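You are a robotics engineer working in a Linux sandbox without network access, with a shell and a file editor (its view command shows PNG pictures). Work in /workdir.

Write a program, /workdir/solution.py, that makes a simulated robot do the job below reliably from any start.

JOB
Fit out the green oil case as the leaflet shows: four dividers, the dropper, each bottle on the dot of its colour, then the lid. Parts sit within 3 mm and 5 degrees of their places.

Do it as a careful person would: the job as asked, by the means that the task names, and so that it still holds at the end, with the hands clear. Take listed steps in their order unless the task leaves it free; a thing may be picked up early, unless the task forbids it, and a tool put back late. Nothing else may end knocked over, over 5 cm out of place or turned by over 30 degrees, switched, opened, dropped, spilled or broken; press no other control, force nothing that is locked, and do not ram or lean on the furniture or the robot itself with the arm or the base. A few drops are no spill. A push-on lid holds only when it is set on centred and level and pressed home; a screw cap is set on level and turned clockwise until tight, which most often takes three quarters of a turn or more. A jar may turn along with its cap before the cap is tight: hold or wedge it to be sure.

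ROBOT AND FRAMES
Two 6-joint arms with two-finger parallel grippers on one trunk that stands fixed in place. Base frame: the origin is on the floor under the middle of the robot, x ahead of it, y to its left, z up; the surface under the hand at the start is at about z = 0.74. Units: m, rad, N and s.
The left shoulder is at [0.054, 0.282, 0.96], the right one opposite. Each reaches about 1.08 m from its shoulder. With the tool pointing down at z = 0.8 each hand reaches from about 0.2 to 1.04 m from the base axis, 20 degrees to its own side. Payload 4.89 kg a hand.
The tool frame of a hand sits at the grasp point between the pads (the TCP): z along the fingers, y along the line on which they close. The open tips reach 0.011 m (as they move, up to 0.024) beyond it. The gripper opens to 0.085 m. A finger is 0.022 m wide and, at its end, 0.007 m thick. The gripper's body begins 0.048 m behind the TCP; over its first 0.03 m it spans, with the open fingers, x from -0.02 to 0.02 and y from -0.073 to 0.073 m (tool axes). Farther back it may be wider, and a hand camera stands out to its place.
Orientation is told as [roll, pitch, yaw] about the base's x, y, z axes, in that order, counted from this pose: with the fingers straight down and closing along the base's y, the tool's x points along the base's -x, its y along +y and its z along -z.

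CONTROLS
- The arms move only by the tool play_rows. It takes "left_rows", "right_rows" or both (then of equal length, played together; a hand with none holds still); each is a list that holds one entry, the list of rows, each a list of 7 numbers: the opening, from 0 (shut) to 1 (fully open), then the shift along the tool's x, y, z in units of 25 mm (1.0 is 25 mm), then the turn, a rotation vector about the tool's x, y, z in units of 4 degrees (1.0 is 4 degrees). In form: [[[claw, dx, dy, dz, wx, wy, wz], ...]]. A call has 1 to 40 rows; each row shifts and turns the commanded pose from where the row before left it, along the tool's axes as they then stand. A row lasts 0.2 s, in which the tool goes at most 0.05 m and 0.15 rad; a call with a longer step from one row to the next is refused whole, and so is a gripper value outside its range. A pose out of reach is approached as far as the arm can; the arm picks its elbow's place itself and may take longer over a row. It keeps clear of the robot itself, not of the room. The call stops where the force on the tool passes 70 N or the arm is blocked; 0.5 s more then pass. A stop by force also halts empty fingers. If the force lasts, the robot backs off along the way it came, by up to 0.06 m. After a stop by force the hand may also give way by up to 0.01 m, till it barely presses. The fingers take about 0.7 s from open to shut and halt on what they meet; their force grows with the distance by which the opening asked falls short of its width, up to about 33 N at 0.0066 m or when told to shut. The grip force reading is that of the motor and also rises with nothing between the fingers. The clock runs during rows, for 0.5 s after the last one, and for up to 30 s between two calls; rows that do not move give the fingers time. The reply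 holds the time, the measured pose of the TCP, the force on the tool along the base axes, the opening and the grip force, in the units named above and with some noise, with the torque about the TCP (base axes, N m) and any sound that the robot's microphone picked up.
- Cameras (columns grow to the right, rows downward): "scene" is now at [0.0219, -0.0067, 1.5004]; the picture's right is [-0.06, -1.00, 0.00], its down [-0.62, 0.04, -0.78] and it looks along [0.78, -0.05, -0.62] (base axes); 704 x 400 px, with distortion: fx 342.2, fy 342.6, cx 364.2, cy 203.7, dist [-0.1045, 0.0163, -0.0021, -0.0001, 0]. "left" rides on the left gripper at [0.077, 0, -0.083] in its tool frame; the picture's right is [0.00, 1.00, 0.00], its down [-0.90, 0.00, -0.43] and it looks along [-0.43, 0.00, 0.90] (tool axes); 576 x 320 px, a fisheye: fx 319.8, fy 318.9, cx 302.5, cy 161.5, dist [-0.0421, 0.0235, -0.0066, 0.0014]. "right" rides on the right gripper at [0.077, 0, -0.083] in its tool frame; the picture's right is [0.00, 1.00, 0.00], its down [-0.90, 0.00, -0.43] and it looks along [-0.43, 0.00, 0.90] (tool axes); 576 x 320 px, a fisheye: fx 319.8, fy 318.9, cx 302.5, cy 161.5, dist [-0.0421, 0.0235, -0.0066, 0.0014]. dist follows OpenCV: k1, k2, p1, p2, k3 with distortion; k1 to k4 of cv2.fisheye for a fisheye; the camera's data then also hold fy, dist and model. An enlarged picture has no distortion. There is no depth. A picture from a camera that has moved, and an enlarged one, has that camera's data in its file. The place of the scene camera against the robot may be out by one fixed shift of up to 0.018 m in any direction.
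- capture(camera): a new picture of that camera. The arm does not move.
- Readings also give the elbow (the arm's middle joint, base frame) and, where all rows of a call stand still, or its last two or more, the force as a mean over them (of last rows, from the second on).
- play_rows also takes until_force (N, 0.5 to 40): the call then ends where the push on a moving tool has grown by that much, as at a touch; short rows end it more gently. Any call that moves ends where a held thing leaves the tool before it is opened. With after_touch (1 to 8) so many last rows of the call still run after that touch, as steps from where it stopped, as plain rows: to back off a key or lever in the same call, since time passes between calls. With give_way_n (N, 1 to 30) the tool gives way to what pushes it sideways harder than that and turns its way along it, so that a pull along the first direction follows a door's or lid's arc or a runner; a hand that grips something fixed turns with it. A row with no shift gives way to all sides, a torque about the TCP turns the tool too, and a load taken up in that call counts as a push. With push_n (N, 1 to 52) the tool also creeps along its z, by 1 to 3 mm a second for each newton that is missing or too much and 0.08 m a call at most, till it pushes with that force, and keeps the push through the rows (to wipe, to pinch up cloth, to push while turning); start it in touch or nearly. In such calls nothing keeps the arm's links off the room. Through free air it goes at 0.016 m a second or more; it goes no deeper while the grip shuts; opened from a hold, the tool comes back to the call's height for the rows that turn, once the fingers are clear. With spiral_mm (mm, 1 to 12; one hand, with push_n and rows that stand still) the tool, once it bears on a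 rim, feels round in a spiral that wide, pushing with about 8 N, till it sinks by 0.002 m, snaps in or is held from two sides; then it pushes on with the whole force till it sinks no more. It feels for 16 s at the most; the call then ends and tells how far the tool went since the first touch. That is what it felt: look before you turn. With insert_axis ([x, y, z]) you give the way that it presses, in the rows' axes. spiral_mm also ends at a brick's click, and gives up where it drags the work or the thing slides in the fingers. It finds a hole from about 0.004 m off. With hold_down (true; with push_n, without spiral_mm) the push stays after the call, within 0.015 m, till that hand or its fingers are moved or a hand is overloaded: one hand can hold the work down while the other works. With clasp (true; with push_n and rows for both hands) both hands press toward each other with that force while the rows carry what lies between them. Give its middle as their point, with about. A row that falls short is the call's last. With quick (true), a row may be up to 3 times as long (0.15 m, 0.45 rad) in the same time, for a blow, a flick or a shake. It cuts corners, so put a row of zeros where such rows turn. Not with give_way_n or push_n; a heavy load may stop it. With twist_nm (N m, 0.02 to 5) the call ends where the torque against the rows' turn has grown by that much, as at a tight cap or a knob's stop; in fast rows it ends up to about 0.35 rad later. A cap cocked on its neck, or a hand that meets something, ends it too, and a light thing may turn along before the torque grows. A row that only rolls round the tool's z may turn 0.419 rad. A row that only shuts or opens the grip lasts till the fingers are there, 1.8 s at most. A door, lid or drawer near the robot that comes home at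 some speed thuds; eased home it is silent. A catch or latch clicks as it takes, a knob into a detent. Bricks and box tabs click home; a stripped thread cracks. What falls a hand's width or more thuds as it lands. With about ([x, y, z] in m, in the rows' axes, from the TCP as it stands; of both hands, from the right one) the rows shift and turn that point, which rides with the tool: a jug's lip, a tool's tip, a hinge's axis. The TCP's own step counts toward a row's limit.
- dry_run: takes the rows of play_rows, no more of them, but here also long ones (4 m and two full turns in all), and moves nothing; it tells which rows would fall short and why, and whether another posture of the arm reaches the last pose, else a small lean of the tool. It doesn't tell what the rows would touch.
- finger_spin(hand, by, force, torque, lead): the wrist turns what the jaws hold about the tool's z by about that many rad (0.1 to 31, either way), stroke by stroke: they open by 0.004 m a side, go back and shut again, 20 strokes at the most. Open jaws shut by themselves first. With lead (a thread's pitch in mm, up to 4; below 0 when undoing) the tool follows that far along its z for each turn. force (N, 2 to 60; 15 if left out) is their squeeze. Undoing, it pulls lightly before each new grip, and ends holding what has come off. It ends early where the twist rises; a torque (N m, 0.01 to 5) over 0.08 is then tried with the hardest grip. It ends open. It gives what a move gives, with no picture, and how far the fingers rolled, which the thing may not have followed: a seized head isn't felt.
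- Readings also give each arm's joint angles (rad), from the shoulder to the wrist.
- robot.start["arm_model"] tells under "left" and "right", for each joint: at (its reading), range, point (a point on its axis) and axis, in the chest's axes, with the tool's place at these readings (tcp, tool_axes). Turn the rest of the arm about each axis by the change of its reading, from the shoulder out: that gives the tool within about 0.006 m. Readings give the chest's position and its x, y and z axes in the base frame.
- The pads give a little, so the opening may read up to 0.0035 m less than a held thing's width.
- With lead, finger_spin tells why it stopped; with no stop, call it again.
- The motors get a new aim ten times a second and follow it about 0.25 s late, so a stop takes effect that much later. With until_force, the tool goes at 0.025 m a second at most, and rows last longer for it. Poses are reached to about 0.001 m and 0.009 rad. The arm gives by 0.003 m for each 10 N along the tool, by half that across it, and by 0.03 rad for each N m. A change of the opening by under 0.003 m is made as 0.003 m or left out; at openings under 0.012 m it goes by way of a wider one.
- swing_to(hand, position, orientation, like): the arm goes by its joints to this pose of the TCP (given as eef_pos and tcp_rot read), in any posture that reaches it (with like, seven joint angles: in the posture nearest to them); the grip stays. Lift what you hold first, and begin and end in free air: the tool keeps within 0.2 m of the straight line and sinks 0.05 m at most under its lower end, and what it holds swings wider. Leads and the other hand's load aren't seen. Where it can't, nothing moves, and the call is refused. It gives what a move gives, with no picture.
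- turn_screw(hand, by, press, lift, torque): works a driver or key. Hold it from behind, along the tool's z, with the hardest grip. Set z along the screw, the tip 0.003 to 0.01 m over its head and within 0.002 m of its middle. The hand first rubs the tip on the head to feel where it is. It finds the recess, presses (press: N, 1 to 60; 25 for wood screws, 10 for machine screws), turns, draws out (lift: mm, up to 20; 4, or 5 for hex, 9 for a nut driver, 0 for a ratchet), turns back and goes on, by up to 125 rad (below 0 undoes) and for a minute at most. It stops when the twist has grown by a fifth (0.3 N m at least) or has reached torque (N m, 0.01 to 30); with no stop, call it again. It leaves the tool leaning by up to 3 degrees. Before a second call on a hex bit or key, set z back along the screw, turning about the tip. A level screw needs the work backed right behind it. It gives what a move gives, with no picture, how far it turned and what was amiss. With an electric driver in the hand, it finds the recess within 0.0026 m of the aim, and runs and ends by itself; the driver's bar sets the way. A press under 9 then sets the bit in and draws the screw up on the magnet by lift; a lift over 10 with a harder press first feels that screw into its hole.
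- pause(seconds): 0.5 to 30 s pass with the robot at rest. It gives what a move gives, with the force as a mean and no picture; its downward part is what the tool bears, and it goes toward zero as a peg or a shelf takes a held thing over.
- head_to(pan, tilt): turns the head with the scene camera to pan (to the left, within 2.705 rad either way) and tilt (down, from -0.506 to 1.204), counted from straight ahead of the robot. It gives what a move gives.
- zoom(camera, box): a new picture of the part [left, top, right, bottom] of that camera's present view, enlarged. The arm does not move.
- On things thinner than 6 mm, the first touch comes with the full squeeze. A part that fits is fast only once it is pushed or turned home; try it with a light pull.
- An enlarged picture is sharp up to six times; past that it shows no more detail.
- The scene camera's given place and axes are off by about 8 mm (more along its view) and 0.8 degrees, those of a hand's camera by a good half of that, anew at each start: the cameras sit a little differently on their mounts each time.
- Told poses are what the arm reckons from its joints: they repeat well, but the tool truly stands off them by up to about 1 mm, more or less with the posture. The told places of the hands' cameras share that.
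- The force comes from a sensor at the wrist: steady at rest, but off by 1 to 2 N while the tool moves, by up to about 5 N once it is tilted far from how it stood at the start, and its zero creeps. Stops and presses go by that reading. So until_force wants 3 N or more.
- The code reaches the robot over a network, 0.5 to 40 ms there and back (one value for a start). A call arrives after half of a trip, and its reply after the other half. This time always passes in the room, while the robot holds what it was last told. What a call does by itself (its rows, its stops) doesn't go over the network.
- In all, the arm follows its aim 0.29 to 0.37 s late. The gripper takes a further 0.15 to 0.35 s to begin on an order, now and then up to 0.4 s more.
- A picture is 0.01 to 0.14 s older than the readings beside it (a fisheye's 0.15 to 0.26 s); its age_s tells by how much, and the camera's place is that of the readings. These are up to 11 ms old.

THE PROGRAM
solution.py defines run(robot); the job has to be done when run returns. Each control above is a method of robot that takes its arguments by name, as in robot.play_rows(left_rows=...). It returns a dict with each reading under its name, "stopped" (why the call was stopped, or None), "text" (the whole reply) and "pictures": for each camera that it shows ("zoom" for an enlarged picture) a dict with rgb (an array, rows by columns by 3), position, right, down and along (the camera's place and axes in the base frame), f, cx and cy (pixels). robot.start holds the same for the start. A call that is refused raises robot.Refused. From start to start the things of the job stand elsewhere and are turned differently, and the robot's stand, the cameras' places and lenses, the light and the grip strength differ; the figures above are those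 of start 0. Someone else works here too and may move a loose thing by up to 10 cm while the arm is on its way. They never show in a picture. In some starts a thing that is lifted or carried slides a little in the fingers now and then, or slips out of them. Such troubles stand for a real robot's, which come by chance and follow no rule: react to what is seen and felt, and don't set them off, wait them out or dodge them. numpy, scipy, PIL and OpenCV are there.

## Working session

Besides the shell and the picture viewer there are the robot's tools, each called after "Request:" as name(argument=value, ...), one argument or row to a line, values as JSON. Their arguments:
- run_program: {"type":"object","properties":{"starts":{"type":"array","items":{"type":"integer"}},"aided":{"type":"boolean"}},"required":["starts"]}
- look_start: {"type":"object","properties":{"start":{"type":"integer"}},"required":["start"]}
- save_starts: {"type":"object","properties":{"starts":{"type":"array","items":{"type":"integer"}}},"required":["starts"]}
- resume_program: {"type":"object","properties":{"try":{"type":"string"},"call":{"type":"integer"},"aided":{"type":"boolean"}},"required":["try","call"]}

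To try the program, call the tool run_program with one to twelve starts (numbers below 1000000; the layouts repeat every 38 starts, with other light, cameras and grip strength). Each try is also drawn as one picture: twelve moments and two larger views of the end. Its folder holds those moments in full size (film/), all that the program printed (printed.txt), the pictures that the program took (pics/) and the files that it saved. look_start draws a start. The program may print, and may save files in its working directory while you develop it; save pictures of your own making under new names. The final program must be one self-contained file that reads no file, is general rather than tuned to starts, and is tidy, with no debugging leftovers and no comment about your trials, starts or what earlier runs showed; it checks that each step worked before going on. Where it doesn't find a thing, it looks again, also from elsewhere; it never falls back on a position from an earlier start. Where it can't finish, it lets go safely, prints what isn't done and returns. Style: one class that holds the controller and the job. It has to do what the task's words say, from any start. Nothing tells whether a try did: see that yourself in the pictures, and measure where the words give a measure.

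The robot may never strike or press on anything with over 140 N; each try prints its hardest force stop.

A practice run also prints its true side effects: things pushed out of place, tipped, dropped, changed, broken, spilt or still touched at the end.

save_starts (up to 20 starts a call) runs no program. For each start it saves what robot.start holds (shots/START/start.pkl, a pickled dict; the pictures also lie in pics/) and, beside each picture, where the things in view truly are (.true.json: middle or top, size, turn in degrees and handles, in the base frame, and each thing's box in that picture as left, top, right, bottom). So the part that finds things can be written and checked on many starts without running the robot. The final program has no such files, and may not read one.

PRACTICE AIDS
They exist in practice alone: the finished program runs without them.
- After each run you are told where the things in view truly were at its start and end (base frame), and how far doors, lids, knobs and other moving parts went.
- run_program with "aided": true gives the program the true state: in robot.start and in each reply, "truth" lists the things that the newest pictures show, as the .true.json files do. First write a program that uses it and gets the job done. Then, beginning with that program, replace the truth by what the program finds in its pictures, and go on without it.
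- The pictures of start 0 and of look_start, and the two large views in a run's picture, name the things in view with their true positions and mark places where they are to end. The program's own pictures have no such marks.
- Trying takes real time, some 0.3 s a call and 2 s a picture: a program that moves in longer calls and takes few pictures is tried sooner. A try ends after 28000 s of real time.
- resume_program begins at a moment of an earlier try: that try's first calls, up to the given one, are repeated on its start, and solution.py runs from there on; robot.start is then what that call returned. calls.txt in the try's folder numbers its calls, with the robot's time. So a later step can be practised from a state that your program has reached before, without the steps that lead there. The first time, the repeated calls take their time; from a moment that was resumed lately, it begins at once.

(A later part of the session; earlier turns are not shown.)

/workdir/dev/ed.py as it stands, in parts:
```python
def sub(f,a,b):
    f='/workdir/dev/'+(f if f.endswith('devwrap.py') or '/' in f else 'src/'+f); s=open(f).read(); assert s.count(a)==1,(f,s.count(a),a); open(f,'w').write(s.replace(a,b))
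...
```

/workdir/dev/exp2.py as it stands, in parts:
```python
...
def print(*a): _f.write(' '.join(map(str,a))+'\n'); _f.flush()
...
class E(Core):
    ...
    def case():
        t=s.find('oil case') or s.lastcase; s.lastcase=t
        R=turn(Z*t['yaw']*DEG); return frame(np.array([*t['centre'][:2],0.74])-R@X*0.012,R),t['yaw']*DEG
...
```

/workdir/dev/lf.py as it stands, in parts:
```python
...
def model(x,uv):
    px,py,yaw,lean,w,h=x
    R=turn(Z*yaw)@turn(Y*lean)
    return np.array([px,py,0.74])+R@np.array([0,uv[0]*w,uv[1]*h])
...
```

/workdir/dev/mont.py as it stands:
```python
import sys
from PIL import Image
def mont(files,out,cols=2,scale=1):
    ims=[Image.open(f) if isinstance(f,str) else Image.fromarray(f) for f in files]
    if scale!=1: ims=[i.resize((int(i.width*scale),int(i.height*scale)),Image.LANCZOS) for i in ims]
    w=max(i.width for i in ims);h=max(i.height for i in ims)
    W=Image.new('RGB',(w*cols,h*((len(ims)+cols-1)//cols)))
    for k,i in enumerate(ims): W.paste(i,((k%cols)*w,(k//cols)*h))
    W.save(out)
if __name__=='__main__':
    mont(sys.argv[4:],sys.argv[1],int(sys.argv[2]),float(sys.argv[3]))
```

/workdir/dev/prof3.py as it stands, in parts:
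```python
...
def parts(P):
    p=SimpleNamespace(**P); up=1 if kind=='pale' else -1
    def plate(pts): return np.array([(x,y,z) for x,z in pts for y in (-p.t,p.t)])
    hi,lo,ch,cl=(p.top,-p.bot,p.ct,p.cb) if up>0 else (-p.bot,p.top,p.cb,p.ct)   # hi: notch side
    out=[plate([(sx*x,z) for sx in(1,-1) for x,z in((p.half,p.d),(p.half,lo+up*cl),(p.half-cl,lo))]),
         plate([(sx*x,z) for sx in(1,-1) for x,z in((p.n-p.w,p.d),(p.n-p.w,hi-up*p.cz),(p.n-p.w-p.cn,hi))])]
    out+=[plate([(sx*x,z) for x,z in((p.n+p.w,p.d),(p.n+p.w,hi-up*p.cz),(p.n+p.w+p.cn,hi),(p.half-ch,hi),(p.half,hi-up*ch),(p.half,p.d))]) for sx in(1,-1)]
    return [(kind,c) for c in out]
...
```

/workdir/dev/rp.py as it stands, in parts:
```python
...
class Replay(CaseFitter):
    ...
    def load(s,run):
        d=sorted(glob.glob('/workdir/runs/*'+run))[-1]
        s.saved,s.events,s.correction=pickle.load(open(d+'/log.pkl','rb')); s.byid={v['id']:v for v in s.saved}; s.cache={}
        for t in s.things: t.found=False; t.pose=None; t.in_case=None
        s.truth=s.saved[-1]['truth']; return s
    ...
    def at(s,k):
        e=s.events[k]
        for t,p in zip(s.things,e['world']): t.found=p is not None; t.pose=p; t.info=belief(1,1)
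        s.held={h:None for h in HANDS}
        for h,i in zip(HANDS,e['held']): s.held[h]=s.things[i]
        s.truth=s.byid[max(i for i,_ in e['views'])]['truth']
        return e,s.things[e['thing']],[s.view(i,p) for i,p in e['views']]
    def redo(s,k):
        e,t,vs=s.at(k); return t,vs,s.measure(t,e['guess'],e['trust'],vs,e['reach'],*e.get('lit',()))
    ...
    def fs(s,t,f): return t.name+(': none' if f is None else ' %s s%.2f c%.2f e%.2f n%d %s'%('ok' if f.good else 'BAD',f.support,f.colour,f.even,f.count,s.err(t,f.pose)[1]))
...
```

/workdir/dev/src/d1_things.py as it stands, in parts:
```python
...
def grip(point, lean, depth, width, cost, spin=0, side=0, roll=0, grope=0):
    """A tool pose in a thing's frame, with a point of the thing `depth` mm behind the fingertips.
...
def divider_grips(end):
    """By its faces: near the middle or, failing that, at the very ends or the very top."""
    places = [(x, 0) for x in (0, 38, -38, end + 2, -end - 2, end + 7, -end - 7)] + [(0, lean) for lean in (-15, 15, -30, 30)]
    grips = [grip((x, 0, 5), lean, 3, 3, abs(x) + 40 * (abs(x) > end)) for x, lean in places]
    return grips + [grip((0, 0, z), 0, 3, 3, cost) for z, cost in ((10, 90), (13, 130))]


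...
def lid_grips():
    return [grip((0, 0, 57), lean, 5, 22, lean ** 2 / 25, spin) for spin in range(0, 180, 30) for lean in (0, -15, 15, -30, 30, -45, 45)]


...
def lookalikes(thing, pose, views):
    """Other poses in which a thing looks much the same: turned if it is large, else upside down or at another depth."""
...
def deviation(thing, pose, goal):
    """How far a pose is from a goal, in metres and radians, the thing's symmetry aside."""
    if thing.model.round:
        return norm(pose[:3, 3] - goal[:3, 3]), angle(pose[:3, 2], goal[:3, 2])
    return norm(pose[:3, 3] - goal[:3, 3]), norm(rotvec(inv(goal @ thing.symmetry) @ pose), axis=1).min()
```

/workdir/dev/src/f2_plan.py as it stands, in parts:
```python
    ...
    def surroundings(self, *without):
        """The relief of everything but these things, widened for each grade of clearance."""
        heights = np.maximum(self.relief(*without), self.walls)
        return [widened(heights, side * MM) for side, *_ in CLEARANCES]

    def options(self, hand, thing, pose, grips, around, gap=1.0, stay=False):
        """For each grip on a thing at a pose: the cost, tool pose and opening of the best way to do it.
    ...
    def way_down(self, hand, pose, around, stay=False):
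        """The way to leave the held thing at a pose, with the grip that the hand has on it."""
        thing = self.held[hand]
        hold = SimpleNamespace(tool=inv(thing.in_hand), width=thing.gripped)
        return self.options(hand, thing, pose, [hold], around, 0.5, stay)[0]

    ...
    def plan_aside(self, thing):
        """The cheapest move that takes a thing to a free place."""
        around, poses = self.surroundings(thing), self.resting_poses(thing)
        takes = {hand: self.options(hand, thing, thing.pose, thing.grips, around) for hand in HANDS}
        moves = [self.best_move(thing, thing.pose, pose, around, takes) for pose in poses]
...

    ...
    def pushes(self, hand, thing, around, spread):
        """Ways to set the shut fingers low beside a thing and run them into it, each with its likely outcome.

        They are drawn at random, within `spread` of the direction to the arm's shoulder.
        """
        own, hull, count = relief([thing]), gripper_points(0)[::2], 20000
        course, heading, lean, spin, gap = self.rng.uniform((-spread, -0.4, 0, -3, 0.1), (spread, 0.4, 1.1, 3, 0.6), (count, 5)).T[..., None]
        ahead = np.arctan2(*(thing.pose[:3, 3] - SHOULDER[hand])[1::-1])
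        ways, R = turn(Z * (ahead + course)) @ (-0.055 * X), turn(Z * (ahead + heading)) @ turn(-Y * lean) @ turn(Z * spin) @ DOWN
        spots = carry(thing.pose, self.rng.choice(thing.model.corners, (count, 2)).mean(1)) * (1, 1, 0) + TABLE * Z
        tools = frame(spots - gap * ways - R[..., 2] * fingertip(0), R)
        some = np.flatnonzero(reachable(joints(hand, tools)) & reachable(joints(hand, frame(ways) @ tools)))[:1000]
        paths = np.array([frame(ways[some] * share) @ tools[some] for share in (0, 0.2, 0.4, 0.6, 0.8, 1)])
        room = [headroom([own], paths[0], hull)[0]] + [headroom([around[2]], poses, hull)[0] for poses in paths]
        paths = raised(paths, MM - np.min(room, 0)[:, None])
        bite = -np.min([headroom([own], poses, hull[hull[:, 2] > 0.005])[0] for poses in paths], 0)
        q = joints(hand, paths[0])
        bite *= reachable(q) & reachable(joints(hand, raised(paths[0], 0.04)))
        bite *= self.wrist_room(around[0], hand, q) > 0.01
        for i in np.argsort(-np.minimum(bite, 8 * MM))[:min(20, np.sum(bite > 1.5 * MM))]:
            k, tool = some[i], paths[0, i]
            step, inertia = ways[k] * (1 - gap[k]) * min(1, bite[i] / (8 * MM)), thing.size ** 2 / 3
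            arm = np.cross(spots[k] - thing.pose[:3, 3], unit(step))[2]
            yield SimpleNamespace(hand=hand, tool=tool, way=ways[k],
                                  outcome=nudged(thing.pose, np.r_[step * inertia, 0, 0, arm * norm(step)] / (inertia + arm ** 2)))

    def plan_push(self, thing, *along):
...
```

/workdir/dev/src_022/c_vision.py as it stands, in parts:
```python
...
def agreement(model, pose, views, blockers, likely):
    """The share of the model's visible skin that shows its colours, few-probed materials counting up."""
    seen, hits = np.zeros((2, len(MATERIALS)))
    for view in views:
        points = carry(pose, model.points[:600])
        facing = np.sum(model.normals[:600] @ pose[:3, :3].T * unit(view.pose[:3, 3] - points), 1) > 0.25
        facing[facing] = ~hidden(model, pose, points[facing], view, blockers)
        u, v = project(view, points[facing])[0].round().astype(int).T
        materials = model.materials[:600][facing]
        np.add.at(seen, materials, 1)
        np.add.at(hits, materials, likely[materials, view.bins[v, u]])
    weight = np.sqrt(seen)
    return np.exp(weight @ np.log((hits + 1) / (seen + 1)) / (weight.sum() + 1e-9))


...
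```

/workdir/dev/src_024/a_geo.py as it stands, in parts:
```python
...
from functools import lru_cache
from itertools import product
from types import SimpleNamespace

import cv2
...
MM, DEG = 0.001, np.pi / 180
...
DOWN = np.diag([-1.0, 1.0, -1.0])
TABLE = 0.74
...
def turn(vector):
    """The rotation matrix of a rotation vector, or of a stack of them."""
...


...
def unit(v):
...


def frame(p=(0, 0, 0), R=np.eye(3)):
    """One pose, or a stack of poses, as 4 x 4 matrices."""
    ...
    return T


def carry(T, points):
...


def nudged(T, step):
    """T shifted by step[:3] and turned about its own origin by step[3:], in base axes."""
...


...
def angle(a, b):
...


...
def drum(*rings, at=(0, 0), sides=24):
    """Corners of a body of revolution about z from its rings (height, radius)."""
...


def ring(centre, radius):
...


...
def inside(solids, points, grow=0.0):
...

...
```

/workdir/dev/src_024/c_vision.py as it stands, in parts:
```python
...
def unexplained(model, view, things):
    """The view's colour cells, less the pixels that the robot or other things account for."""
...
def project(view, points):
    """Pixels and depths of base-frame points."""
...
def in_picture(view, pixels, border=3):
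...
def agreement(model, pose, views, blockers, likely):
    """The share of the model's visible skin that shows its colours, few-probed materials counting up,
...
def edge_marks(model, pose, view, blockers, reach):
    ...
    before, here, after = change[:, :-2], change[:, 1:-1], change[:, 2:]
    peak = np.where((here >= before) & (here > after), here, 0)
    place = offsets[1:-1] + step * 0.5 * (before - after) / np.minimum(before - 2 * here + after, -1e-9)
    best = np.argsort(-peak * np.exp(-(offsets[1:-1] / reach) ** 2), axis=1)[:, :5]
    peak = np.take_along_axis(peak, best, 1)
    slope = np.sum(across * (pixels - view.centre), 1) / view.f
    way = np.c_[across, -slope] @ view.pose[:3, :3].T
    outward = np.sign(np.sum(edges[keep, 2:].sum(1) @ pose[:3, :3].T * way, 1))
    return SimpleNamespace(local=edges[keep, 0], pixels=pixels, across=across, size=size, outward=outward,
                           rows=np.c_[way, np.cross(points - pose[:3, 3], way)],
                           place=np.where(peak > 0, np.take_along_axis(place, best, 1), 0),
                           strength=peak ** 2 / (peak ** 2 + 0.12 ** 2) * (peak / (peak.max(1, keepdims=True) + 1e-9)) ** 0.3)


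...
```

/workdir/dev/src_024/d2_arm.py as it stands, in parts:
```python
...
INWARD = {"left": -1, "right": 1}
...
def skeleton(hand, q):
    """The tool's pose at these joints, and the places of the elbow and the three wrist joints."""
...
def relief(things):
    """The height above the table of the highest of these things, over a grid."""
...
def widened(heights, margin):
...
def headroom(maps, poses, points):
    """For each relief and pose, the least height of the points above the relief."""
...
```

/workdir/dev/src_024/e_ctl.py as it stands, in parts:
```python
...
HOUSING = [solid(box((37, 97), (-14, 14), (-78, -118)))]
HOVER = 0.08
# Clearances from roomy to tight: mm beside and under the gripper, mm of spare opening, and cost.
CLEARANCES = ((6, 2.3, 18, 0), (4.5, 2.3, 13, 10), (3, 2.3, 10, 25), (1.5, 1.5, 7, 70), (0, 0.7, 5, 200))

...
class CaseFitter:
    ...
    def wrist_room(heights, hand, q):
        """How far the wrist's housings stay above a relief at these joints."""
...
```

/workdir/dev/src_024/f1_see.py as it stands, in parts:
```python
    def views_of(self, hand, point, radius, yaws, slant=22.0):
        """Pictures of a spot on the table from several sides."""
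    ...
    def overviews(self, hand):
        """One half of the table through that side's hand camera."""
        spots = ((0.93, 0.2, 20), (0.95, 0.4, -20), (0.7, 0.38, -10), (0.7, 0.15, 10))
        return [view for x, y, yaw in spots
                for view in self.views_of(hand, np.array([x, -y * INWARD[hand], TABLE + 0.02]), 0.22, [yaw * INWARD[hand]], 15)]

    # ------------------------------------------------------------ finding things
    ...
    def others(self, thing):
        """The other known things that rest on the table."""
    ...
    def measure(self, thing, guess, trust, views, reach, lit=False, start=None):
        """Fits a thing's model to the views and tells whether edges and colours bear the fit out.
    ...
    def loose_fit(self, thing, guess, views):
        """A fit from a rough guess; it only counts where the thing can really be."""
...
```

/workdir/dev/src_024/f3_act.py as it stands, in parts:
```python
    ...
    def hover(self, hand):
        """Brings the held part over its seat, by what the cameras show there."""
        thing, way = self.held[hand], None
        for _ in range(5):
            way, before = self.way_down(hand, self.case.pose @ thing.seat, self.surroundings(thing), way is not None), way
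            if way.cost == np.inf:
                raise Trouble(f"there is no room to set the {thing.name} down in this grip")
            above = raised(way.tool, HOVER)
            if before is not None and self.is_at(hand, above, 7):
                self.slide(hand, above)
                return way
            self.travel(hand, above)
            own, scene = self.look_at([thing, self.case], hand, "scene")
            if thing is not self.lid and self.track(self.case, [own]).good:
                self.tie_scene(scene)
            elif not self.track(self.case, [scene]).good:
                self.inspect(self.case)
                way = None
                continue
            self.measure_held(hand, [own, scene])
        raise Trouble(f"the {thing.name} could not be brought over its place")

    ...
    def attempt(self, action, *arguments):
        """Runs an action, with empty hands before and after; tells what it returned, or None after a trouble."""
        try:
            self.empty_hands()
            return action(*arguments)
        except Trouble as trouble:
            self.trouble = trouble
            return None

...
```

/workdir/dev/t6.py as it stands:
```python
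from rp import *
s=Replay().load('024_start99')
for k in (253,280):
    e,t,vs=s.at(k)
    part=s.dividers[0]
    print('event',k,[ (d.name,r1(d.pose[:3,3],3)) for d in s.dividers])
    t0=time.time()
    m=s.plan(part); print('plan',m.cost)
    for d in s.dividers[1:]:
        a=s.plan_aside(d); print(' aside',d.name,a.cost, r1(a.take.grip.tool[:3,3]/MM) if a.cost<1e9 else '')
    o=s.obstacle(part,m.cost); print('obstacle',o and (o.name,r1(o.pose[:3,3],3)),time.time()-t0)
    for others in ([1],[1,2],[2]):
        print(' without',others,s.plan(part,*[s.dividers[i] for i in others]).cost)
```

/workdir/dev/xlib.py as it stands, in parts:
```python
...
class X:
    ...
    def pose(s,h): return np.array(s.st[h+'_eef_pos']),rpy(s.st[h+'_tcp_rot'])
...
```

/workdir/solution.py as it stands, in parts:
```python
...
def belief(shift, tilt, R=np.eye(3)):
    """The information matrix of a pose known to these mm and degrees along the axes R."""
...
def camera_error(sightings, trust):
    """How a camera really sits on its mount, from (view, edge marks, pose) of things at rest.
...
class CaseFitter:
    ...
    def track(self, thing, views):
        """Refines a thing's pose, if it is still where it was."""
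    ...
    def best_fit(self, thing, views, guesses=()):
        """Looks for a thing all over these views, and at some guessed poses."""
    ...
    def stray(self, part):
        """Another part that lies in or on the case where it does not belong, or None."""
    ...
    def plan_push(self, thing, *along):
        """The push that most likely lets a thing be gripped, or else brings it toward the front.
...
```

```bash
cd /workdir/dev; cat > lint.py <<'EOF'
import ast,collections,re
src=open('/workdir/solution.py').read(); tree=ast.parse(src)
loads=collections.Counter()
for n in ast.walk(tree):
    if isinstance(n,ast.Name) and isinstance(n.ctx,ast.Load): loads[n.id]+=1
    if isinstance(n,ast.Attribute) and isinstance(n.ctx,ast.Load): loads[n.attr]+=1
for n in ast.walk(tree):
    if isinstance(n,(ast.FunctionDef,ast.ClassDef)) and not loads[n.name]: print('unused def',n.name)
    if isinstance(n,(ast.Import,ast.ImportFrom)):
        for a in n.names:
            if not loads[a.asname or a.name]: print('unused import',a.name)
    if isinstance(n,ast.Attribute) and isinstance(n.ctx,ast.Store) and not loads[n.attr]: print('attr never read',n.attr,n.lineno)
    if isinstance(n,ast.Call) and getattr(n.func,'id','')=='SimpleNamespace':
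        for k in n.keywords:
            if not loads[k.arg]: print('field never read',k.arg,n.lineno)
    if isinstance(n,ast.FunctionDef):
        l={x.id for x in ast.walk(n) if isinstance(x,ast.Name) and isinstance(x.ctx,ast.Load)}
        for x in ast.walk(n):
            if isinstance(x,ast.Name) and isinstance(x.ctx,ast.Store) and x.id not in l and x.id!='_': print('unused local',n.name,x.id)
        for a in n.args.args:
            if a.arg not in l and a.arg!='self': print('unused arg',n.name,a.arg)
for n in tree.body:
    if isinstance(n,ast.Assign):
        for x in ast.walk(n):
            if isinstance(x,ast.Name) and isinstance(x.ctx,ast.Store) and not loads[x.id]: print('unused const',x.id)
print('long',sum(len(l)>120 for l in src.split('\n')),'trailing',sum(l!=l.rstrip() for l in src.split('\n')))
EOF
python3 lint.py; awk 'length>120 {print FILENAME":"FNR":"$0}' src/*.py | sed 's/^src\///'
```

```text
unused def run
unused def __init__
long 53 trailing 0
b_models.py:39:        outline = ((left, 0), (right, 0), (left, height - 1.6 * np.sign(height)), (right, height - 1.6 * np.sign(height)),
b_models.py:48:            (colour, drum((-9.3, 12.7), (-0.1, 12.7))), ("glass", drum((-0.1, 12.7), (2.5, 12.7), (5.5, 11.2), (12.5, 6.8))),
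b_models.py:95:    """What else stands on the table (a tub and a folded shirt), and the walls, from under the yellow cloth in the tub."""
c_vision.py:135:            blots = np.sum((tones - np.sum(tones * weight, 2, keepdims=True) / (weight.sum(1, keepdims=True) + 1e-6)) ** 2, 0)
c_vision.py:153:            v, u = np.unravel_index(np.searchsorted(np.cumsum(weight, dtype=float), rng.random(n) * weight.sum(dtype=float)),
c_vision.py:213:        middles, radii = np.array([body.middle for body in solids]), np.array([[body.radius + abs(grow)] for body in solids])
c_vision.py:216:        apart = np.sum(middles ** 2, 1)[:, None] - 2 * middles @ start.T + np.sum(start ** 2, 1) - t * (2 * ahead - t * length)
c_vision.py:235:            materials, tones = model.materials[:600][facing], np.log(view.soft.reshape(3, *view.bins.shape)[:, v, u] + 0.1)
c_vision.py:277:                           strength=peak ** 2 / (peak ** 2 + 0.12 ** 2) * (peak / (peak.max(1, keepdims=True) + 1e-9)) ** 0.3)
c_vision.py:310:        rows, place, strength = (np.concatenate([getattr(m, key) for m, _, _ in found]) for key in ("rows", "place", "strength"))
c_vision.py:341:    return SimpleNamespace(pose=pose, support=support, clarity=clarity, count=len(rows), marks=marks, info=(info + info.T) / 2)
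c_vision.py:358:            moved = SimpleNamespace(pose=view.carrier @ correction(x) @ inv(view.carrier) @ view.told, f=view.f, centre=view.centre)
c_vision.py:359:            off = np.sum((project(moved, carry(nudged(pose, x[6:]), m.local))[0] - m.pixels) * m.across, 1) * m.size - m.target
d1_things.py:10:    return SimpleNamespace(tool=frame(np.array(point) * MM - R @ back, R), width=width * MM, cost=cost, grope=grope * MM)
d1_things.py:25:    cap = [grip((0, 0, z), lean, 4, 20, cost + 4 * (lean > 0)) for z, cost in ((19, 0), (23, 10)) for lean in (0, -15, 15)]
d1_things.py:38:    places = [(x, 0) for x in (0, 38, -38, end + 2, -end - 2, end + 7, -end - 7)] + [(0, lean) for lean in (-15, 15, -30, 30)]
d1_things.py:44:    """From straight above: by both its edges, or, if it only leans, by the upper one so that the pads set it upright."""
d1_things.py:50:        return [grip((x, 0, 10 * np.sign(np.cos(roll))), 0, depth, 3 + 12 * across, abs(x) + 20 * (depth < 7), spin, roll=roll / DEG)
d1_things.py:53:                 roll=roll / DEG, grope=gap + 2) for x in (0, 26, -26, 40, -40, 52, -52) for spin in (0, 180) for gap in (2.5, 4.5)]
d1_things.py:64:    return [grip((0, 0, 57), lean, 5, 22, lean ** 2 / 25, spin) for spin in range(0, 180, 30) for lean in (0, -15, 15, -30, 30, -45, 45)]
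d1_things.py:77:                           middle=(model.corners.min(0) + model.corners.max(0)) / 2, size=norm(np.ptp(model.corners, axis=0)) / 2,
d1_things.py:85:        return new_thing(f"{material} divider", parts, 1.5, (10, 10, 4, 2, 2, 10), (0, 90), divider_grips(parts[0][1].max()),
d1_things.py:92:    lid = new_thing("lid", lid_parts(), 3, (25, 25, 4, 3, 3, 20), (0,), lid_grips(), frame(np.array([12, 0, 29.5]) * MM), 2)
d2_arm.py:49:    links = ((SHOULDER[hand] / MM + aside, bend + aside), (bend + aside, bend), (bend, first), (first, second), (second, last))
d2_arm.py:62:        out += [points + normals * margin * MM, lines[:, 0] + unit(lines[:, 2] + lines[:, 3]) * margin * MM, body.corners]
d2_arm.py:117:        i, j = (np.clip(((v - float(v0)) / CELL + 0.5).astype(np.int32), 0, n - 1) for v, v0, n in zip((x, y), CORNER, EXTENT))
e_ctl.py:39:        self.dividers, self.dropper, self.bottles, self.lid = self.parts[:4], self.parts[4], self.parts[5:-1], self.parts[-1]
e_ctl.py:117:            low = np.minimum(headroom(heights, skeleton(hand, q)[0], points)[0], self.wrist_room(heights[0], hand, q)) < 0.015
f1_see.py:3:        return [self.look(hand, ring(point, radius)) for yaw in yaws if self.peer(hand, point, 0.1 + 1.2 * radius, yaw, slant)]
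f1_see.py:17:                for view in self.views_of(hand, np.array([x, -y * INWARD[hand], TABLE + 0.02]), 0.22, [yaw * INWARD[hand]], 15)]
f1_see.py:30:        return [other for other in self.things if other.found and all(other is not t for t in (thing, *self.held.values()))]
f1_see.py:51:        fit.colour, fit.even = agreement(thing.model, fit.pose, views, blockers, self.likely if lit else self.likely_in_shade)
f1_see.py:64:            fit = max([fit] + [other for other in fits if other.support > fit.support + 0.08], key=lambda fit: fit.merit)
f1_see.py:87:            fits += [self.loose_fit(thing, pose, views) for pose in lookalikes(thing, max(fits, key=lambda fit: fit.merit).pose, views)]
f1_see.py:95:        heights, freedom = widened(self.relief(thing), 1.5 * MM), np.maximum(thing.freedom, np.repeat((5 * MM, 12 * DEG), 3))
f1_see.py:99:            cells = [unexplained(thing.model, view, [t for t in self.others(thing) if t is not self.case]) for view in views]
f1_see.py:101:            R = turn(Z * self.rng.uniform(0, 2 * np.pi, (count, 1))) @ turn(X * self.rng.choice(tilts, (count, 1)) * DEG)
f1_see.py:102:            starts.append((frame(carry(self.case.pose, self.case.middle + self.rng.normal(0, 0.04, (count, 3))), R), cells))
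f1_see.py:127:        fit.good &= thing is self.leaflet or any(in_picture(view, project(view, carry(fit.pose, thing.middle))[0]) for view in views)
f1_see.py:251:                    self.clutter, self.walls = (relief([SimpleNamespace(model=model, pose=frame(cloth - 0.05 * Z))]) for model in models)
f2_plan.py:29:        strain = (0.25 * angle(tools[..., :3, 2], -Z) / DEG + 4 * abs(q[..., 5]) + 100 * np.maximum(abs(q[..., 5]) - 2.6, 0)
f2_plan.py:30:                  + 15 * abs(q[..., 0]) + 60 * np.maximum(0.6 - q[..., 2], 0) + 100 * np.maximum(abs(q[..., 3:5]).max(-1) - 0.95, 0))
f2_plan.py:41:            for take, leave in zip(ways, self.options(hand, thing, goal, [way.grip for way in ways], around, 0.5) if ways else ()):
f2_plan.py:103:                inside = abs(carry(inv(self.case.pose) @ other.pose, other.model.points) - self.case.middle)[:, :2] < 0.06
f2_plan.py:104:                if inside.all(1).any() and (other is self.lid or deviation(other, other.pose, self.case.pose @ other.seat)[0] > 8 * MM):
f2_plan.py:116:        return next((near[k] for k in np.argsort(room) if room[k] < 2 * MM and self.plan_aside(near[k]).cost < min(cost, 400)), None)
f2_plan.py:124:        course, heading, lean, spin, gap = self.rng.uniform((-spread, -0.4, 0, -3, 0.1), (spread, 0.4, 1.1, 3, 0.6), (count, 5)).T[..., None]
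f2_plan.py:126:        ways, R = turn(Z * (ahead + course)) @ (-0.055 * X), turn(Z * (ahead + heading)) @ turn(-Y * lean) @ turn(Z * spin) @ DOWN
f2_plan.py:142:                                  outcome=nudged(thing.pose, np.r_[step * inertia, 0, 0, arm * norm(step)] / (inertia + arm ** 2)))
f3_act.py:63:        fit = max((self.measure(thing, thing.pose, trust, views, 2 * MM, start=start) for start in starts), key=lambda fit: fit.clarity)
f3_act.py:114:            way, before = self.way_down(hand, self.case.pose @ thing.seat, self.surroundings(thing), way is not None), way
f3_act.py:213:        seated = fit.good and shift < (2.3 if part.tries < 4 and part.in_case is None else 2.9) * MM and tilt < 3.5 * DEG
f3_act.py:325:            print(f"Not in place: {', '.join(undone)}. Last trouble: {self.trouble}." if undone else "The case is fitted out and closed.")
```

```bash
cd /workdir/dev; cat > e3.py <<'EOF'
from ed import *
S=sub
S('b_models.py','''        outline = ((left, 0), (right, 0), (left, height - 1.6 * np.sign(height)), (right, height - 1.6 * np.sign(height)),
                   (left + 1.6, height), (right - 1.6, height))
''','''        neck = height - 1.6 * np.sign(height)
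        outline = ((left, 0), (right, 0), (left, neck), (right, neck), (left + 1.6, height), (right - 1.6, height))
''')
S('b_models.py','''(-0.1, 12.7))), ("glass", drum((-0.1''','''(-0.1, 12.7))),
            ("glass", drum((-0.1''')
S('b_models.py','''"""What else stands on the table (a tub and a folded shirt), and the walls, from under the yellow cloth in the tub."""''',
 '''"""What else is on the table (a tub, a folded shirt), and the walls, from under the yellow cloth in the tub."""''')
S('c_vision.py','''            blots = np.sum((tones - np.sum(tones * weight, 2, keepdims=True) / (weight.sum(1, keepdims=True) + 1e-6)) ** 2, 0)
''','''            mean = np.sum(tones * weight, 2, keepdims=True) / (weight.sum(1, keepdims=True) + 1e-6)
            blots = np.sum((tones - mean) ** 2, 0)
''')
S('c_vision.py','''            v, u = np.unravel_index(np.searchsorted(np.cumsum(weight, dtype=float), rng.random(n) * weight.sum(dtype=float)),
                                    bins[::3, ::3].shape)
''','''            drawn = np.searchsorted(np.cumsum(weight, dtype=float), rng.random(n) * weight.sum(dtype=float))
            v, u = np.unravel_index(drawn, bins[::3, ::3].shape)
''')
S('c_vision.py','''        middles, radii = np.array([body.middle for body in solids]), np.array([[body.radius + abs(grow)] for body in solids])
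''','''        middles = np.array([body.middle for body in solids])
        radii = np.array([[body.radius + abs(grow)] for body in solids])
''')
S('c_vision.py','''        apart = np.sum(middles ** 2, 1)[:, None] - 2 * middles @ start.T + np.sum(start ** 2, 1) - t * (2 * ahead - t * length)
''','''        apart = np.sum(middles ** 2, 1)[:, None] - 2 * middles @ start.T + np.sum(start ** 2, 1)
        apart -= t * (2 * ahead - t * length)
''')
S('c_vision.py','''            materials, tones = model.materials[:600][facing], np.log(view.soft.reshape(3, *view.bins.shape)[:, v, u] + 0.1)
''','''            materials = model.materials[:600][facing]
            tones = np.log(view.soft.reshape(3, *view.bins.shape)[:, v, u] + 0.1)
''')
S('c_vision.py','''    return SimpleNamespace(local=edges[keep, 0], pixels=pixels, across=across, size=size, outward=outward,
                           rows=np.c_[way, np.cross(points - pose[:3, 3], way)],
                           place=np.where(peak > 0, np.take_along_axis(place, best, 1), 0),
                           strength=peak ** 2 / (peak ** 2 + 0.12 ** 2) * (peak / (peak.max(1, keepdims=True) + 1e-9)) ** 0.3)
''','''    strength = peak ** 2 / (peak ** 2 + 0.12 ** 2) * (peak / (peak.max(1, keepdims=True) + 1e-9)) ** 0.3
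    return SimpleNamespace(local=edges[keep, 0], pixels=pixels, across=across, size=size, outward=outward,
                           rows=np.c_[way, np.cross(points - pose[:3, 3], way)], strength=strength,
                           place=np.where(peak > 0, np.take_along_axis(place, best, 1), 0))
''')
S('c_vision.py','''for m, _, _ in found]) for key in ("rows", "place", "strength"))''','''for m, _, _ in found])
                                 for key in ("rows", "place", "strength"))''')
S('c_vision.py','''count=len(rows), marks=marks, info=(info + info.T) / 2)''','''count=len(rows), marks=marks,
                           info=(info + info.T) / 2)''')
S('c_vision.py','''@ view.told, f=view.f, centre=view.centre)
            off = np.sum((project(moved, carry(nudged(pose, x[6:]), m.local))[0] - m.pixels) * m.across, 1) * m.size - m.target
''','''@ view.told,
                                    f=view.f, centre=view.centre)
            pixels, _ = project(moved, carry(nudged(pose, x[6:]), m.local))
            off = np.sum((pixels - m.pixels) * m.across, 1) * m.size - m.target
''')
S('d1_things.py','''    return SimpleNamespace(tool=frame(np.array(point) * MM - R @ back, R), width=width * MM, cost=cost, grope=grope * MM)
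''','''    tool = frame(np.array(point) * MM - R @ back, R)
    return SimpleNamespace(tool=tool, width=width * MM, cost=cost, grope=grope * MM)
''')
S('d1_things.py','''(lean > 0)) for z, cost in ((19, 0), (23, 10))''','''(lean > 0))
           for z, cost in ((19, 0), (23, 10))''')
S('d1_things.py','''-end - 7)] + [(0, lean) for lean''','''-end - 7)]
    places += [(0, lean) for lean''')
S('d1_things.py','''"""From straight above: by both its edges, or, if it only leans, by the upper one so that the pads set it upright."""''',
 '''"""From straight above: by both its edges or, if it only leans, by the upper one, so that the pads right it."""''')
S('d1_things.py','''        return [grip((x, 0, 10 * np.sign(np.cos(roll))), 0, depth, 3 + 12 * across, abs(x) + 20 * (depth < 7), spin, roll=roll / DEG)
''','''        upper = 10 * np.sign(np.cos(roll))
        return [grip((x, 0, upper), 0, depth, 3 + 12 * across, abs(x) + 20 * (depth < 7), spin, roll=roll / DEG)
''')
S('d1_things.py','''grope=gap + 2) for x in (0, 26''','''grope=gap + 2)
            for x in (0, 26''')
S('d1_things.py','''/ 25, spin) for spin in range''','''/ 25, spin)
            for spin in range''')
S('d1_things.py','''/ 2, size=norm(np.ptp(model.corners, axis=0)) / 2,''','''/ 2,
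                           size=norm(np.ptp(model.corners, axis=0)) / 2,''')
S('d1_things.py','''(0, 90), divider_grips(parts[0][1].max()),
                         frame(''','''(0, 90),
                         divider_grips(parts[0][1].max()), frame(''')
S('d1_things.py','''lid_grips(), frame(np.array([12, 0, 29.5])''','''lid_grips(),
                    frame(np.array([12, 0, 29.5])''')
S('d2_arm.py','''(bend + aside, bend), (bend, first),''','''(bend + aside, bend),
             (bend, first),''')
S('d2_arm.py','''        out += [points + normals * margin * MM, lines[:, 0] + unit(lines[:, 2] + lines[:, 3]) * margin * MM, body.corners]
''','''        rims = lines[:, 0] + unit(lines[:, 2] + lines[:, 3]) * margin * MM
        out += [points + normals * margin * MM, rims, body.corners]
''')
S('d2_arm.py','''0, n - 1) for v, v0, n in''','''0, n - 1)
                for v, v0, n in''')
S('e_ctl.py','''        self.dividers, self.dropper, self.bottles, self.lid = self.parts[:4], self.parts[4], self.parts[5:-1], self.parts[-1]
''','''        self.dividers, self.dropper = self.parts[:4], self.parts[4]
        self.bottles, self.lid = self.parts[5:-1], self.parts[-1]
''')
S('e_ctl.py','''            low = np.minimum(headroom(heights, skeleton(hand, q)[0], points)[0], self.wrist_room(heights[0], hand, q)) < 0.015
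''','''            room = headroom(heights, skeleton(hand, q)[0], points)[0]
            low = np.minimum(room, self.wrist_room(heights[0], hand, q)) < 0.015
''')
S('f1_see.py','''ring(point, radius)) for yaw in yaws if''','''ring(point, radius))
                for yaw in yaws if''')
S('f1_see.py','''        spots = ((0.93, 0.2, 20), (0.95, 0.4, -20), (0.7, 0.38, -10), (0.7, 0.15, 10))
        return [view for x, y, yaw in spots
                for view in self.views_of(hand, np.array([x, -y * INWARD[hand], TABLE + 0.02]), 0.22, [yaw * INWARD[hand]], 15)]
''','''        spots, side = ((0.93, 0.2, 20), (0.95, 0.4, -20), (0.7, 0.38, -10), (0.7, 0.15, 10)), INWARD[hand]
        return [view for x, y, yaw in spots
                for view in self.views_of(hand, np.array([x, -y * side, TABLE + 0.02]), 0.22, [yaw * side], 15)]
''')
S('f1_see.py','''        return [other for other in self.things if other.found and all(other is not t for t in (thing, *self.held.values()))]
''','''        without = (thing, *self.held.values())
        return [other for other in self.things if other.found and all(other is not t for t in without)]
''')
S('f1_see.py','''        fit.colour, fit.even = agreement(thing.model, fit.pose, views, blockers, self.likely if lit else self.likely_in_shade)
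''','''        colours = self.likely if lit else self.likely_in_shade
        fit.colour, fit.even = agreement(thing.model, fit.pose, views, blockers, colours)
''')
S('f1_see.py','''            fit = max([fit] + [other for other in fits if other.support > fit.support + 0.08], key=lambda fit: fit.merit)
''','''            fit = max([fit] + [other for other in fits if other.support > fit.support + 0.08], key=MERIT)
''')
S('f1_see.py','''            fits += [self.loose_fit(thing, pose, views) for pose in lookalikes(thing, max(fits, key=lambda fit: fit.merit).pose, views)]
''','''            fits += [self.loose_fit(thing, pose, views) for pose in lookalikes(thing, max(fits, key=MERIT).pose, views)]
''')
S('f1_see.py','''        heights, freedom = widened(self.relief(thing), 1.5 * MM), np.maximum(thing.freedom, np.repeat((5 * MM, 12 * DEG), 3))
''','''        heights = widened(self.relief(thing), 1.5 * MM)
        freedom = np.maximum(thing.freedom, np.repeat((5 * MM, 12 * DEG), 3))
''')
S('f1_see.py','''            cells = [unexplained(thing.model, view, [t for t in self.others(thing) if t is not self.case]) for view in views]
            count = 6000
            R = turn(Z * self.rng.uniform(0, 2 * np.pi, (count, 1))) @ turn(X * self.rng.choice(tilts, (count, 1)) * DEG)
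            starts.append((frame(carry(self.case.pose, self.case.middle + self.rng.normal(0, 0.04, (count, 3))), R), cells))
''','''            others = [other for other in self.others(thing) if other is not self.case]
            count = 6000
            yaws, tips = self.rng.uniform(0, 2 * np.pi, (count, 1)), self.rng.choice(tilts, (count, 1)) * DEG
            spots = carry(self.case.pose, self.case.middle + self.rng.normal(0, 0.04, (count, 3)))
            starts.append((frame(spots, turn(Z * yaws) @ turn(X * tips)),
                           [unexplained(thing.model, view, others) for view in views]))
''')
S('f1_see.py','''        fit.good &= thing is self.leaflet or any(in_picture(view, project(view, carry(fit.pose, thing.middle))[0]) for view in views)
''','''        middle = carry(fit.pose, thing.middle)
        fit.good &= thing is self.leaflet or any(in_picture(view, project(view, middle)[0]) for view in views)
''')
S('f1_see.py','''                    self.clutter, self.walls = (relief([SimpleNamespace(model=model, pose=frame(cloth - 0.05 * Z))]) for model in models)
''','''                    pose = frame(cloth - 0.05 * Z)
                    self.clutter, self.walls = (relief([SimpleNamespace(model=model, pose=pose)]) for model in models)
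''')
S('f2_plan.py','''        strain = (0.25 * angle(tools[..., :3, 2], -Z) / DEG + 4 * abs(q[..., 5]) + 100 * np.maximum(abs(q[..., 5]) - 2.6, 0)
                  + 15 * abs(q[..., 0]) + 60 * np.maximum(0.6 - q[..., 2], 0) + 100 * np.maximum(abs(q[..., 3:5]).max(-1) - 0.95, 0))
''','''        pan, elbow, wrist, spin = abs(q[..., 0]), q[..., 2], abs(q[..., 3:5]).max(-1), abs(q[..., 5])
        strain = (0.25 * angle(tools[..., :3, 2], -Z) / DEG + 4 * spin + 100 * np.maximum(spin - 2.6, 0)
                  + 15 * pan + 60 * np.maximum(0.6 - elbow, 0) + 100 * np.maximum(wrist - 0.95, 0))
''')
S('f2_plan.py','''            for take, leave in zip(ways, self.options(hand, thing, goal, [way.grip for way in ways], around, 0.5) if ways else ()):
''','''            leaves = self.options(hand, thing, goal, [way.grip for way in ways], around, 0.5) if ways else ()
            for take, leave in zip(ways, leaves):
''')
S('f2_plan.py','''                inside = abs(carry(inv(self.case.pose) @ other.pose, other.model.points) - self.case.middle)[:, :2] < 0.06
                if inside.all(1).any() and (other is self.lid or deviation(other, other.pose, self.case.pose @ other.seat)[0] > 8 * MM):
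''','''                points = carry(inv(self.case.pose) @ other.pose, other.model.points) - self.case.middle
                shift, _ = deviation(other, other.pose, self.case.pose @ other.seat)
                if (abs(points[:, :2]) < 0.06).all(1).any() and (other is self.lid or shift > 8 * MM):
''')
S('f2_plan.py','''        return next((near[k] for k in np.argsort(room) if room[k] < 2 * MM and self.plan_aside(near[k]).cost < min(cost, 400)), None)
''','''        in_the_way = [near[k] for k in np.argsort(room) if room[k] < 2 * MM]
        return next((other for other in in_the_way if self.plan_aside(other).cost < min(cost, 400)), None)
''')
S('f2_plan.py','''        course, heading, lean, spin, gap = self.rng.uniform((-spread, -0.4, 0, -3, 0.1), (spread, 0.4, 1.1, 3, 0.6), (count, 5)).T[..., None]
''','''        draws = self.rng.uniform((-spread, -0.4, 0, -3, 0.1), (spread, 0.4, 1.1, 3, 0.6), (count, 5))
        course, heading, lean, spin, gap = draws.T[..., None]
''')
S('f2_plan.py','''        ways, R = turn(Z * (ahead + course)) @ (-0.055 * X), turn(Z * (ahead + heading)) @ turn(-Y * lean) @ turn(Z * spin) @ DOWN
''','''        ways = turn(Z * (ahead + course)) @ (-0.055 * X)
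        R = turn(Z * (ahead + heading)) @ turn(-Y * lean) @ turn(Z * spin) @ DOWN
''')
S('f2_plan.py','''            yield SimpleNamespace(hand=hand, tool=tool, way=ways[k],
                                  outcome=nudged(thing.pose, np.r_[step * inertia, 0, 0, arm * norm(step)] / (inertia + arm ** 2)))
''','''            outcome = nudged(thing.pose, np.r_[step * inertia, 0, 0, arm * norm(step)] / (inertia + arm ** 2))
            yield SimpleNamespace(hand=hand, tool=tool, way=ways[k], outcome=outcome)
''')
S('f3_act.py','''        fit = max((self.measure(thing, thing.pose, trust, views, 2 * MM, start=start) for start in starts), key=lambda fit: fit.clarity)
''','''        fits = [self.measure(thing, thing.pose, trust, views, 2 * MM, start=start) for start in starts]
        fit = max(fits, key=attrgetter("clarity"))
''')
S('f3_act.py','''            way, before = self.way_down(hand, self.case.pose @ thing.seat, self.surroundings(thing), way is not None), way
''','''            looked = way is not None
            way = self.way_down(hand, self.case.pose @ thing.seat, self.surroundings(thing), looked)
''')
S('f3_act.py','if before is not None and self.is_at','if looked and self.is_at')
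S('f3_act.py','''        seated = fit.good and shift < (2.3 if part.tries < 4 and part.in_case is None else 2.9) * MM and tilt < 3.5 * DEG
''','''        limit = 2.3 * MM if part.tries < 4 and part.in_case is None else 2.9 * MM
        seated = fit.good and shift < limit and tilt < 3.5 * DEG
''')
S('f3_act.py','''            print(f"Not in place: {', '.join(undone)}. Last trouble: {self.trouble}." if undone else "The case is fitted out and closed.")
''','''            if undone:
                print(f"Not in place: {', '.join(undone)}. Last trouble: {self.trouble}.")
            else:
                print("The case is fitted out and closed.")
''')
S('a_geo.py','from itertools import product\n','from itertools import product\nfrom operator import attrgetter\n')
S('e_ctl.py','HOVER = 0.08\n','HOVER = 0.08\nCOST, MERIT = attrgetter("cost"), attrgetter("merit")\n')
import re,glob
for f in glob.glob('/workdir/dev/src/f*.py'):
    s=open(f).read(); s=re.sub(r'key=lambda (\w+): \1\.(cost|merit)\b',lambda m:'key='+m[2].upper(),s); open(f,'w').write(s)
S('f3_act.py','''        except Trouble as trouble:
            self.trouble = trouble''','''        except (Trouble, self.robot.Refused, np.linalg.LinAlgError) as trouble:
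            self.trouble = trouble''')
EOF
./py e3.py && ./build.sh final && python3 lint.py; awk 'length>120 {print FILENAME":"FNR":"$0}' src/*.py; grep -n "lambda" src/*.py; ./py t6.py
```

```text
1941 solution.py
unused def run
unused def __init__
attr never read merit 1203
attr never read merit 1278
attr never read merit 1275
long 0 trailing 0
src/f1_see.py:84:        likeliest.sort(key=lambda pair: -pair[1])
src/f1_see.py:177:        return min(HANDS, key=lambda hand: norm(point - SHOULDER[hand]) - 0.08 * (self.tool(hand)[0, 3] > 0.4)
src/f1_see.py:284:        for thing in sorted(self.bottles, key=lambda bottle: "white" in bottle.name):
src/f3_act.py:89:        _, pose, hold = min(choices, key=lambda choice: choice[0])
src/f3_act.py:273:                return min(waiting, key=lambda part: part.tries // 4)
event 253 [('pale divider', '(0.765 0.368 0.762)'), ('pale divider', '(0.781 0.367 0.762)'), ('dark divider', '(0.807 0.368 0.762)'), ('dark divider', '(0.834 0.368 0.762)')]
plan inf
 aside pale divider 164.97810928828505 (0.0 0.0 34.3)
 aside dark divider 79.80054738408856 (0.0 0.0 26.3)
 aside dark divider 208.77777890342497 (0.0 0.0 34.3)
obstacle ('pale divider', '(0.781 0.367 0.762)') 1.297694444656372
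 without [1] 152.01332396080016
 without [1, 2] 82.01332396080016
 without [2] inf
event 280 [('pale divider', '(0.765 0.368 0.762)'), ('pale divider', '(0.781 0.367 0.762)'), ('dark divider', '(0.615 0.279 0.753)'), ('dark divider', '(0.834 0.368 0.762)')]
plan inf
 aside pale divider 142.4350315827711 (0.0 0.0 34.3)
 aside dark divider 1.7637709446748666 (0.0 0.0 26.3)
 aside dark divider 211.7548851619275 (0.0 0.0 34.3)
obstacle ('pale divider', '(0.781 0.367 0.762)') 1.178257703781128
 without [1] 82.04131540794165
 without [1, 2] 82.04131540794165
 without [2] inf
```

```bash
cd /workdir/dev; cat > t7.py <<'EOF'
from rp import *
s=Replay().load('024_start99')
for k in (167,176,243,480,487,489):
    t,vs,f=s.redo(k); e=s.events[k]; print(k,s.fs(t,f),'was s%.2f'%e['support'],np.abs(f.pose-e['pose']).max())
e,t,vs=s.at(231); t.lost=1; t0=time.time(); print(s.fs(t,s.best_fit(t,vs)),time.time()-t0)
e,t,vs=s.at(280); p=s.plan_push(s.dividers[0]); print(p.hand,p.way); print(s.stray(s.dividers[0]))
e,t,vs=s.at(480); f=s.track(s.case,vs); print(s.fs(t,f)); print(camera_error([(vs[0],f.marks[0],f.pose)],belief(0.01,0.01))[0][:3,3])
EOF
./py t7.py; cd ..; python3 - <<'EOF'
import ast,io,tokenize
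src=open('/workdir/solution.py').read()
for t in tokenize.generate_tokens(io.StringIO(src).readline):
    if t.type==tokenize.COMMENT and '-----' not in t.string: print(t.start[0],t.string)
EOF
grep -nE "open\(|truth|pickle|print\(" solution.py
```

```text
167 pale divider ok s0.85 c1.00 e0.91 n504 err(-0.1 -0.2 -2.2) tilt 0.4/0 was s0.85 8.661842566988487e-10
176 pale divider ok s0.96 c1.00 e0.88 n188 err(-0.6 -0.1 -1.9) tilt 0.7/0 was s0.96 1.5698661971069727e-09
243 pale divider ok s0.90 c1.00 e0.96 n571 err(-0.3 0.1 -0.9) tilt 69.2/70 was s0.90 1.83346948734453e-10
480 case ok s0.77 c0.99 e0.37 n671 err(0.1 0.7 -0.1) tilt 0.0/0 was s0.77 1.63594526814137e-10
487 pale divider ok s0.43 c0.90 e0.75 n375 err(0.6 -0.8 0.8) tilt 1.9/0 was s0.77 0.02890574160942868
489 pale divider ok s0.87 c0.98 e0.85 n377 err(-0.5 0.7 -0.2) tilt 0.1/0 was s0.87 1.0902353997886693e-10
pale divider ok s0.94 c1.00 e0.98 n366 err(0.1 0.2 -2.8) tilt 68.1/70 2.957993984222412
left [ 0.00023086 -0.05499952  0.        ]
None
case ok s0.77 c0.97 e0.31 n664 err(-0.0 0.4 -0.1) tilt 0.9/0
[ 0.00022778  0.00255475 -0.00764077]
163 # Colours of the materials, relative to the bare table top. Dividers shine when they lie flat.
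175 # The dots in the case, in the leaflet's order. The case's frame lies on the table under the
176 # middle dot, with x toward the dropper's channel.
231 # Where the dividers stand in their rack, and where the dropper lies if it is in its saddles on the tray.
613 # Blur lets a thing look a little fatter or thinner all round, which says nothing of its place.
918 # The inside of the case, where colours are lost in the shade.
923 # Clearances from roomy to tight: mm beside and under the gripper, mm of spare opening, and cost.
1211 # Shoved by the thickness of a wall, the case still half fits its old place.
1845 # Set askew, it does not show its dividers edge-on to the scene camera.
1935:                print(f"Not in place: {', '.join(undone)}. Last trouble: {self.trouble}.")
1937:                print("The case is fitted out and closed.")
```

```bash
cd /workdir; cp -r dev/src dev/src_025; md5sum solution.py
```

```text
0b257c2e7fcd537130bcc963db2484a0  solution.py
```

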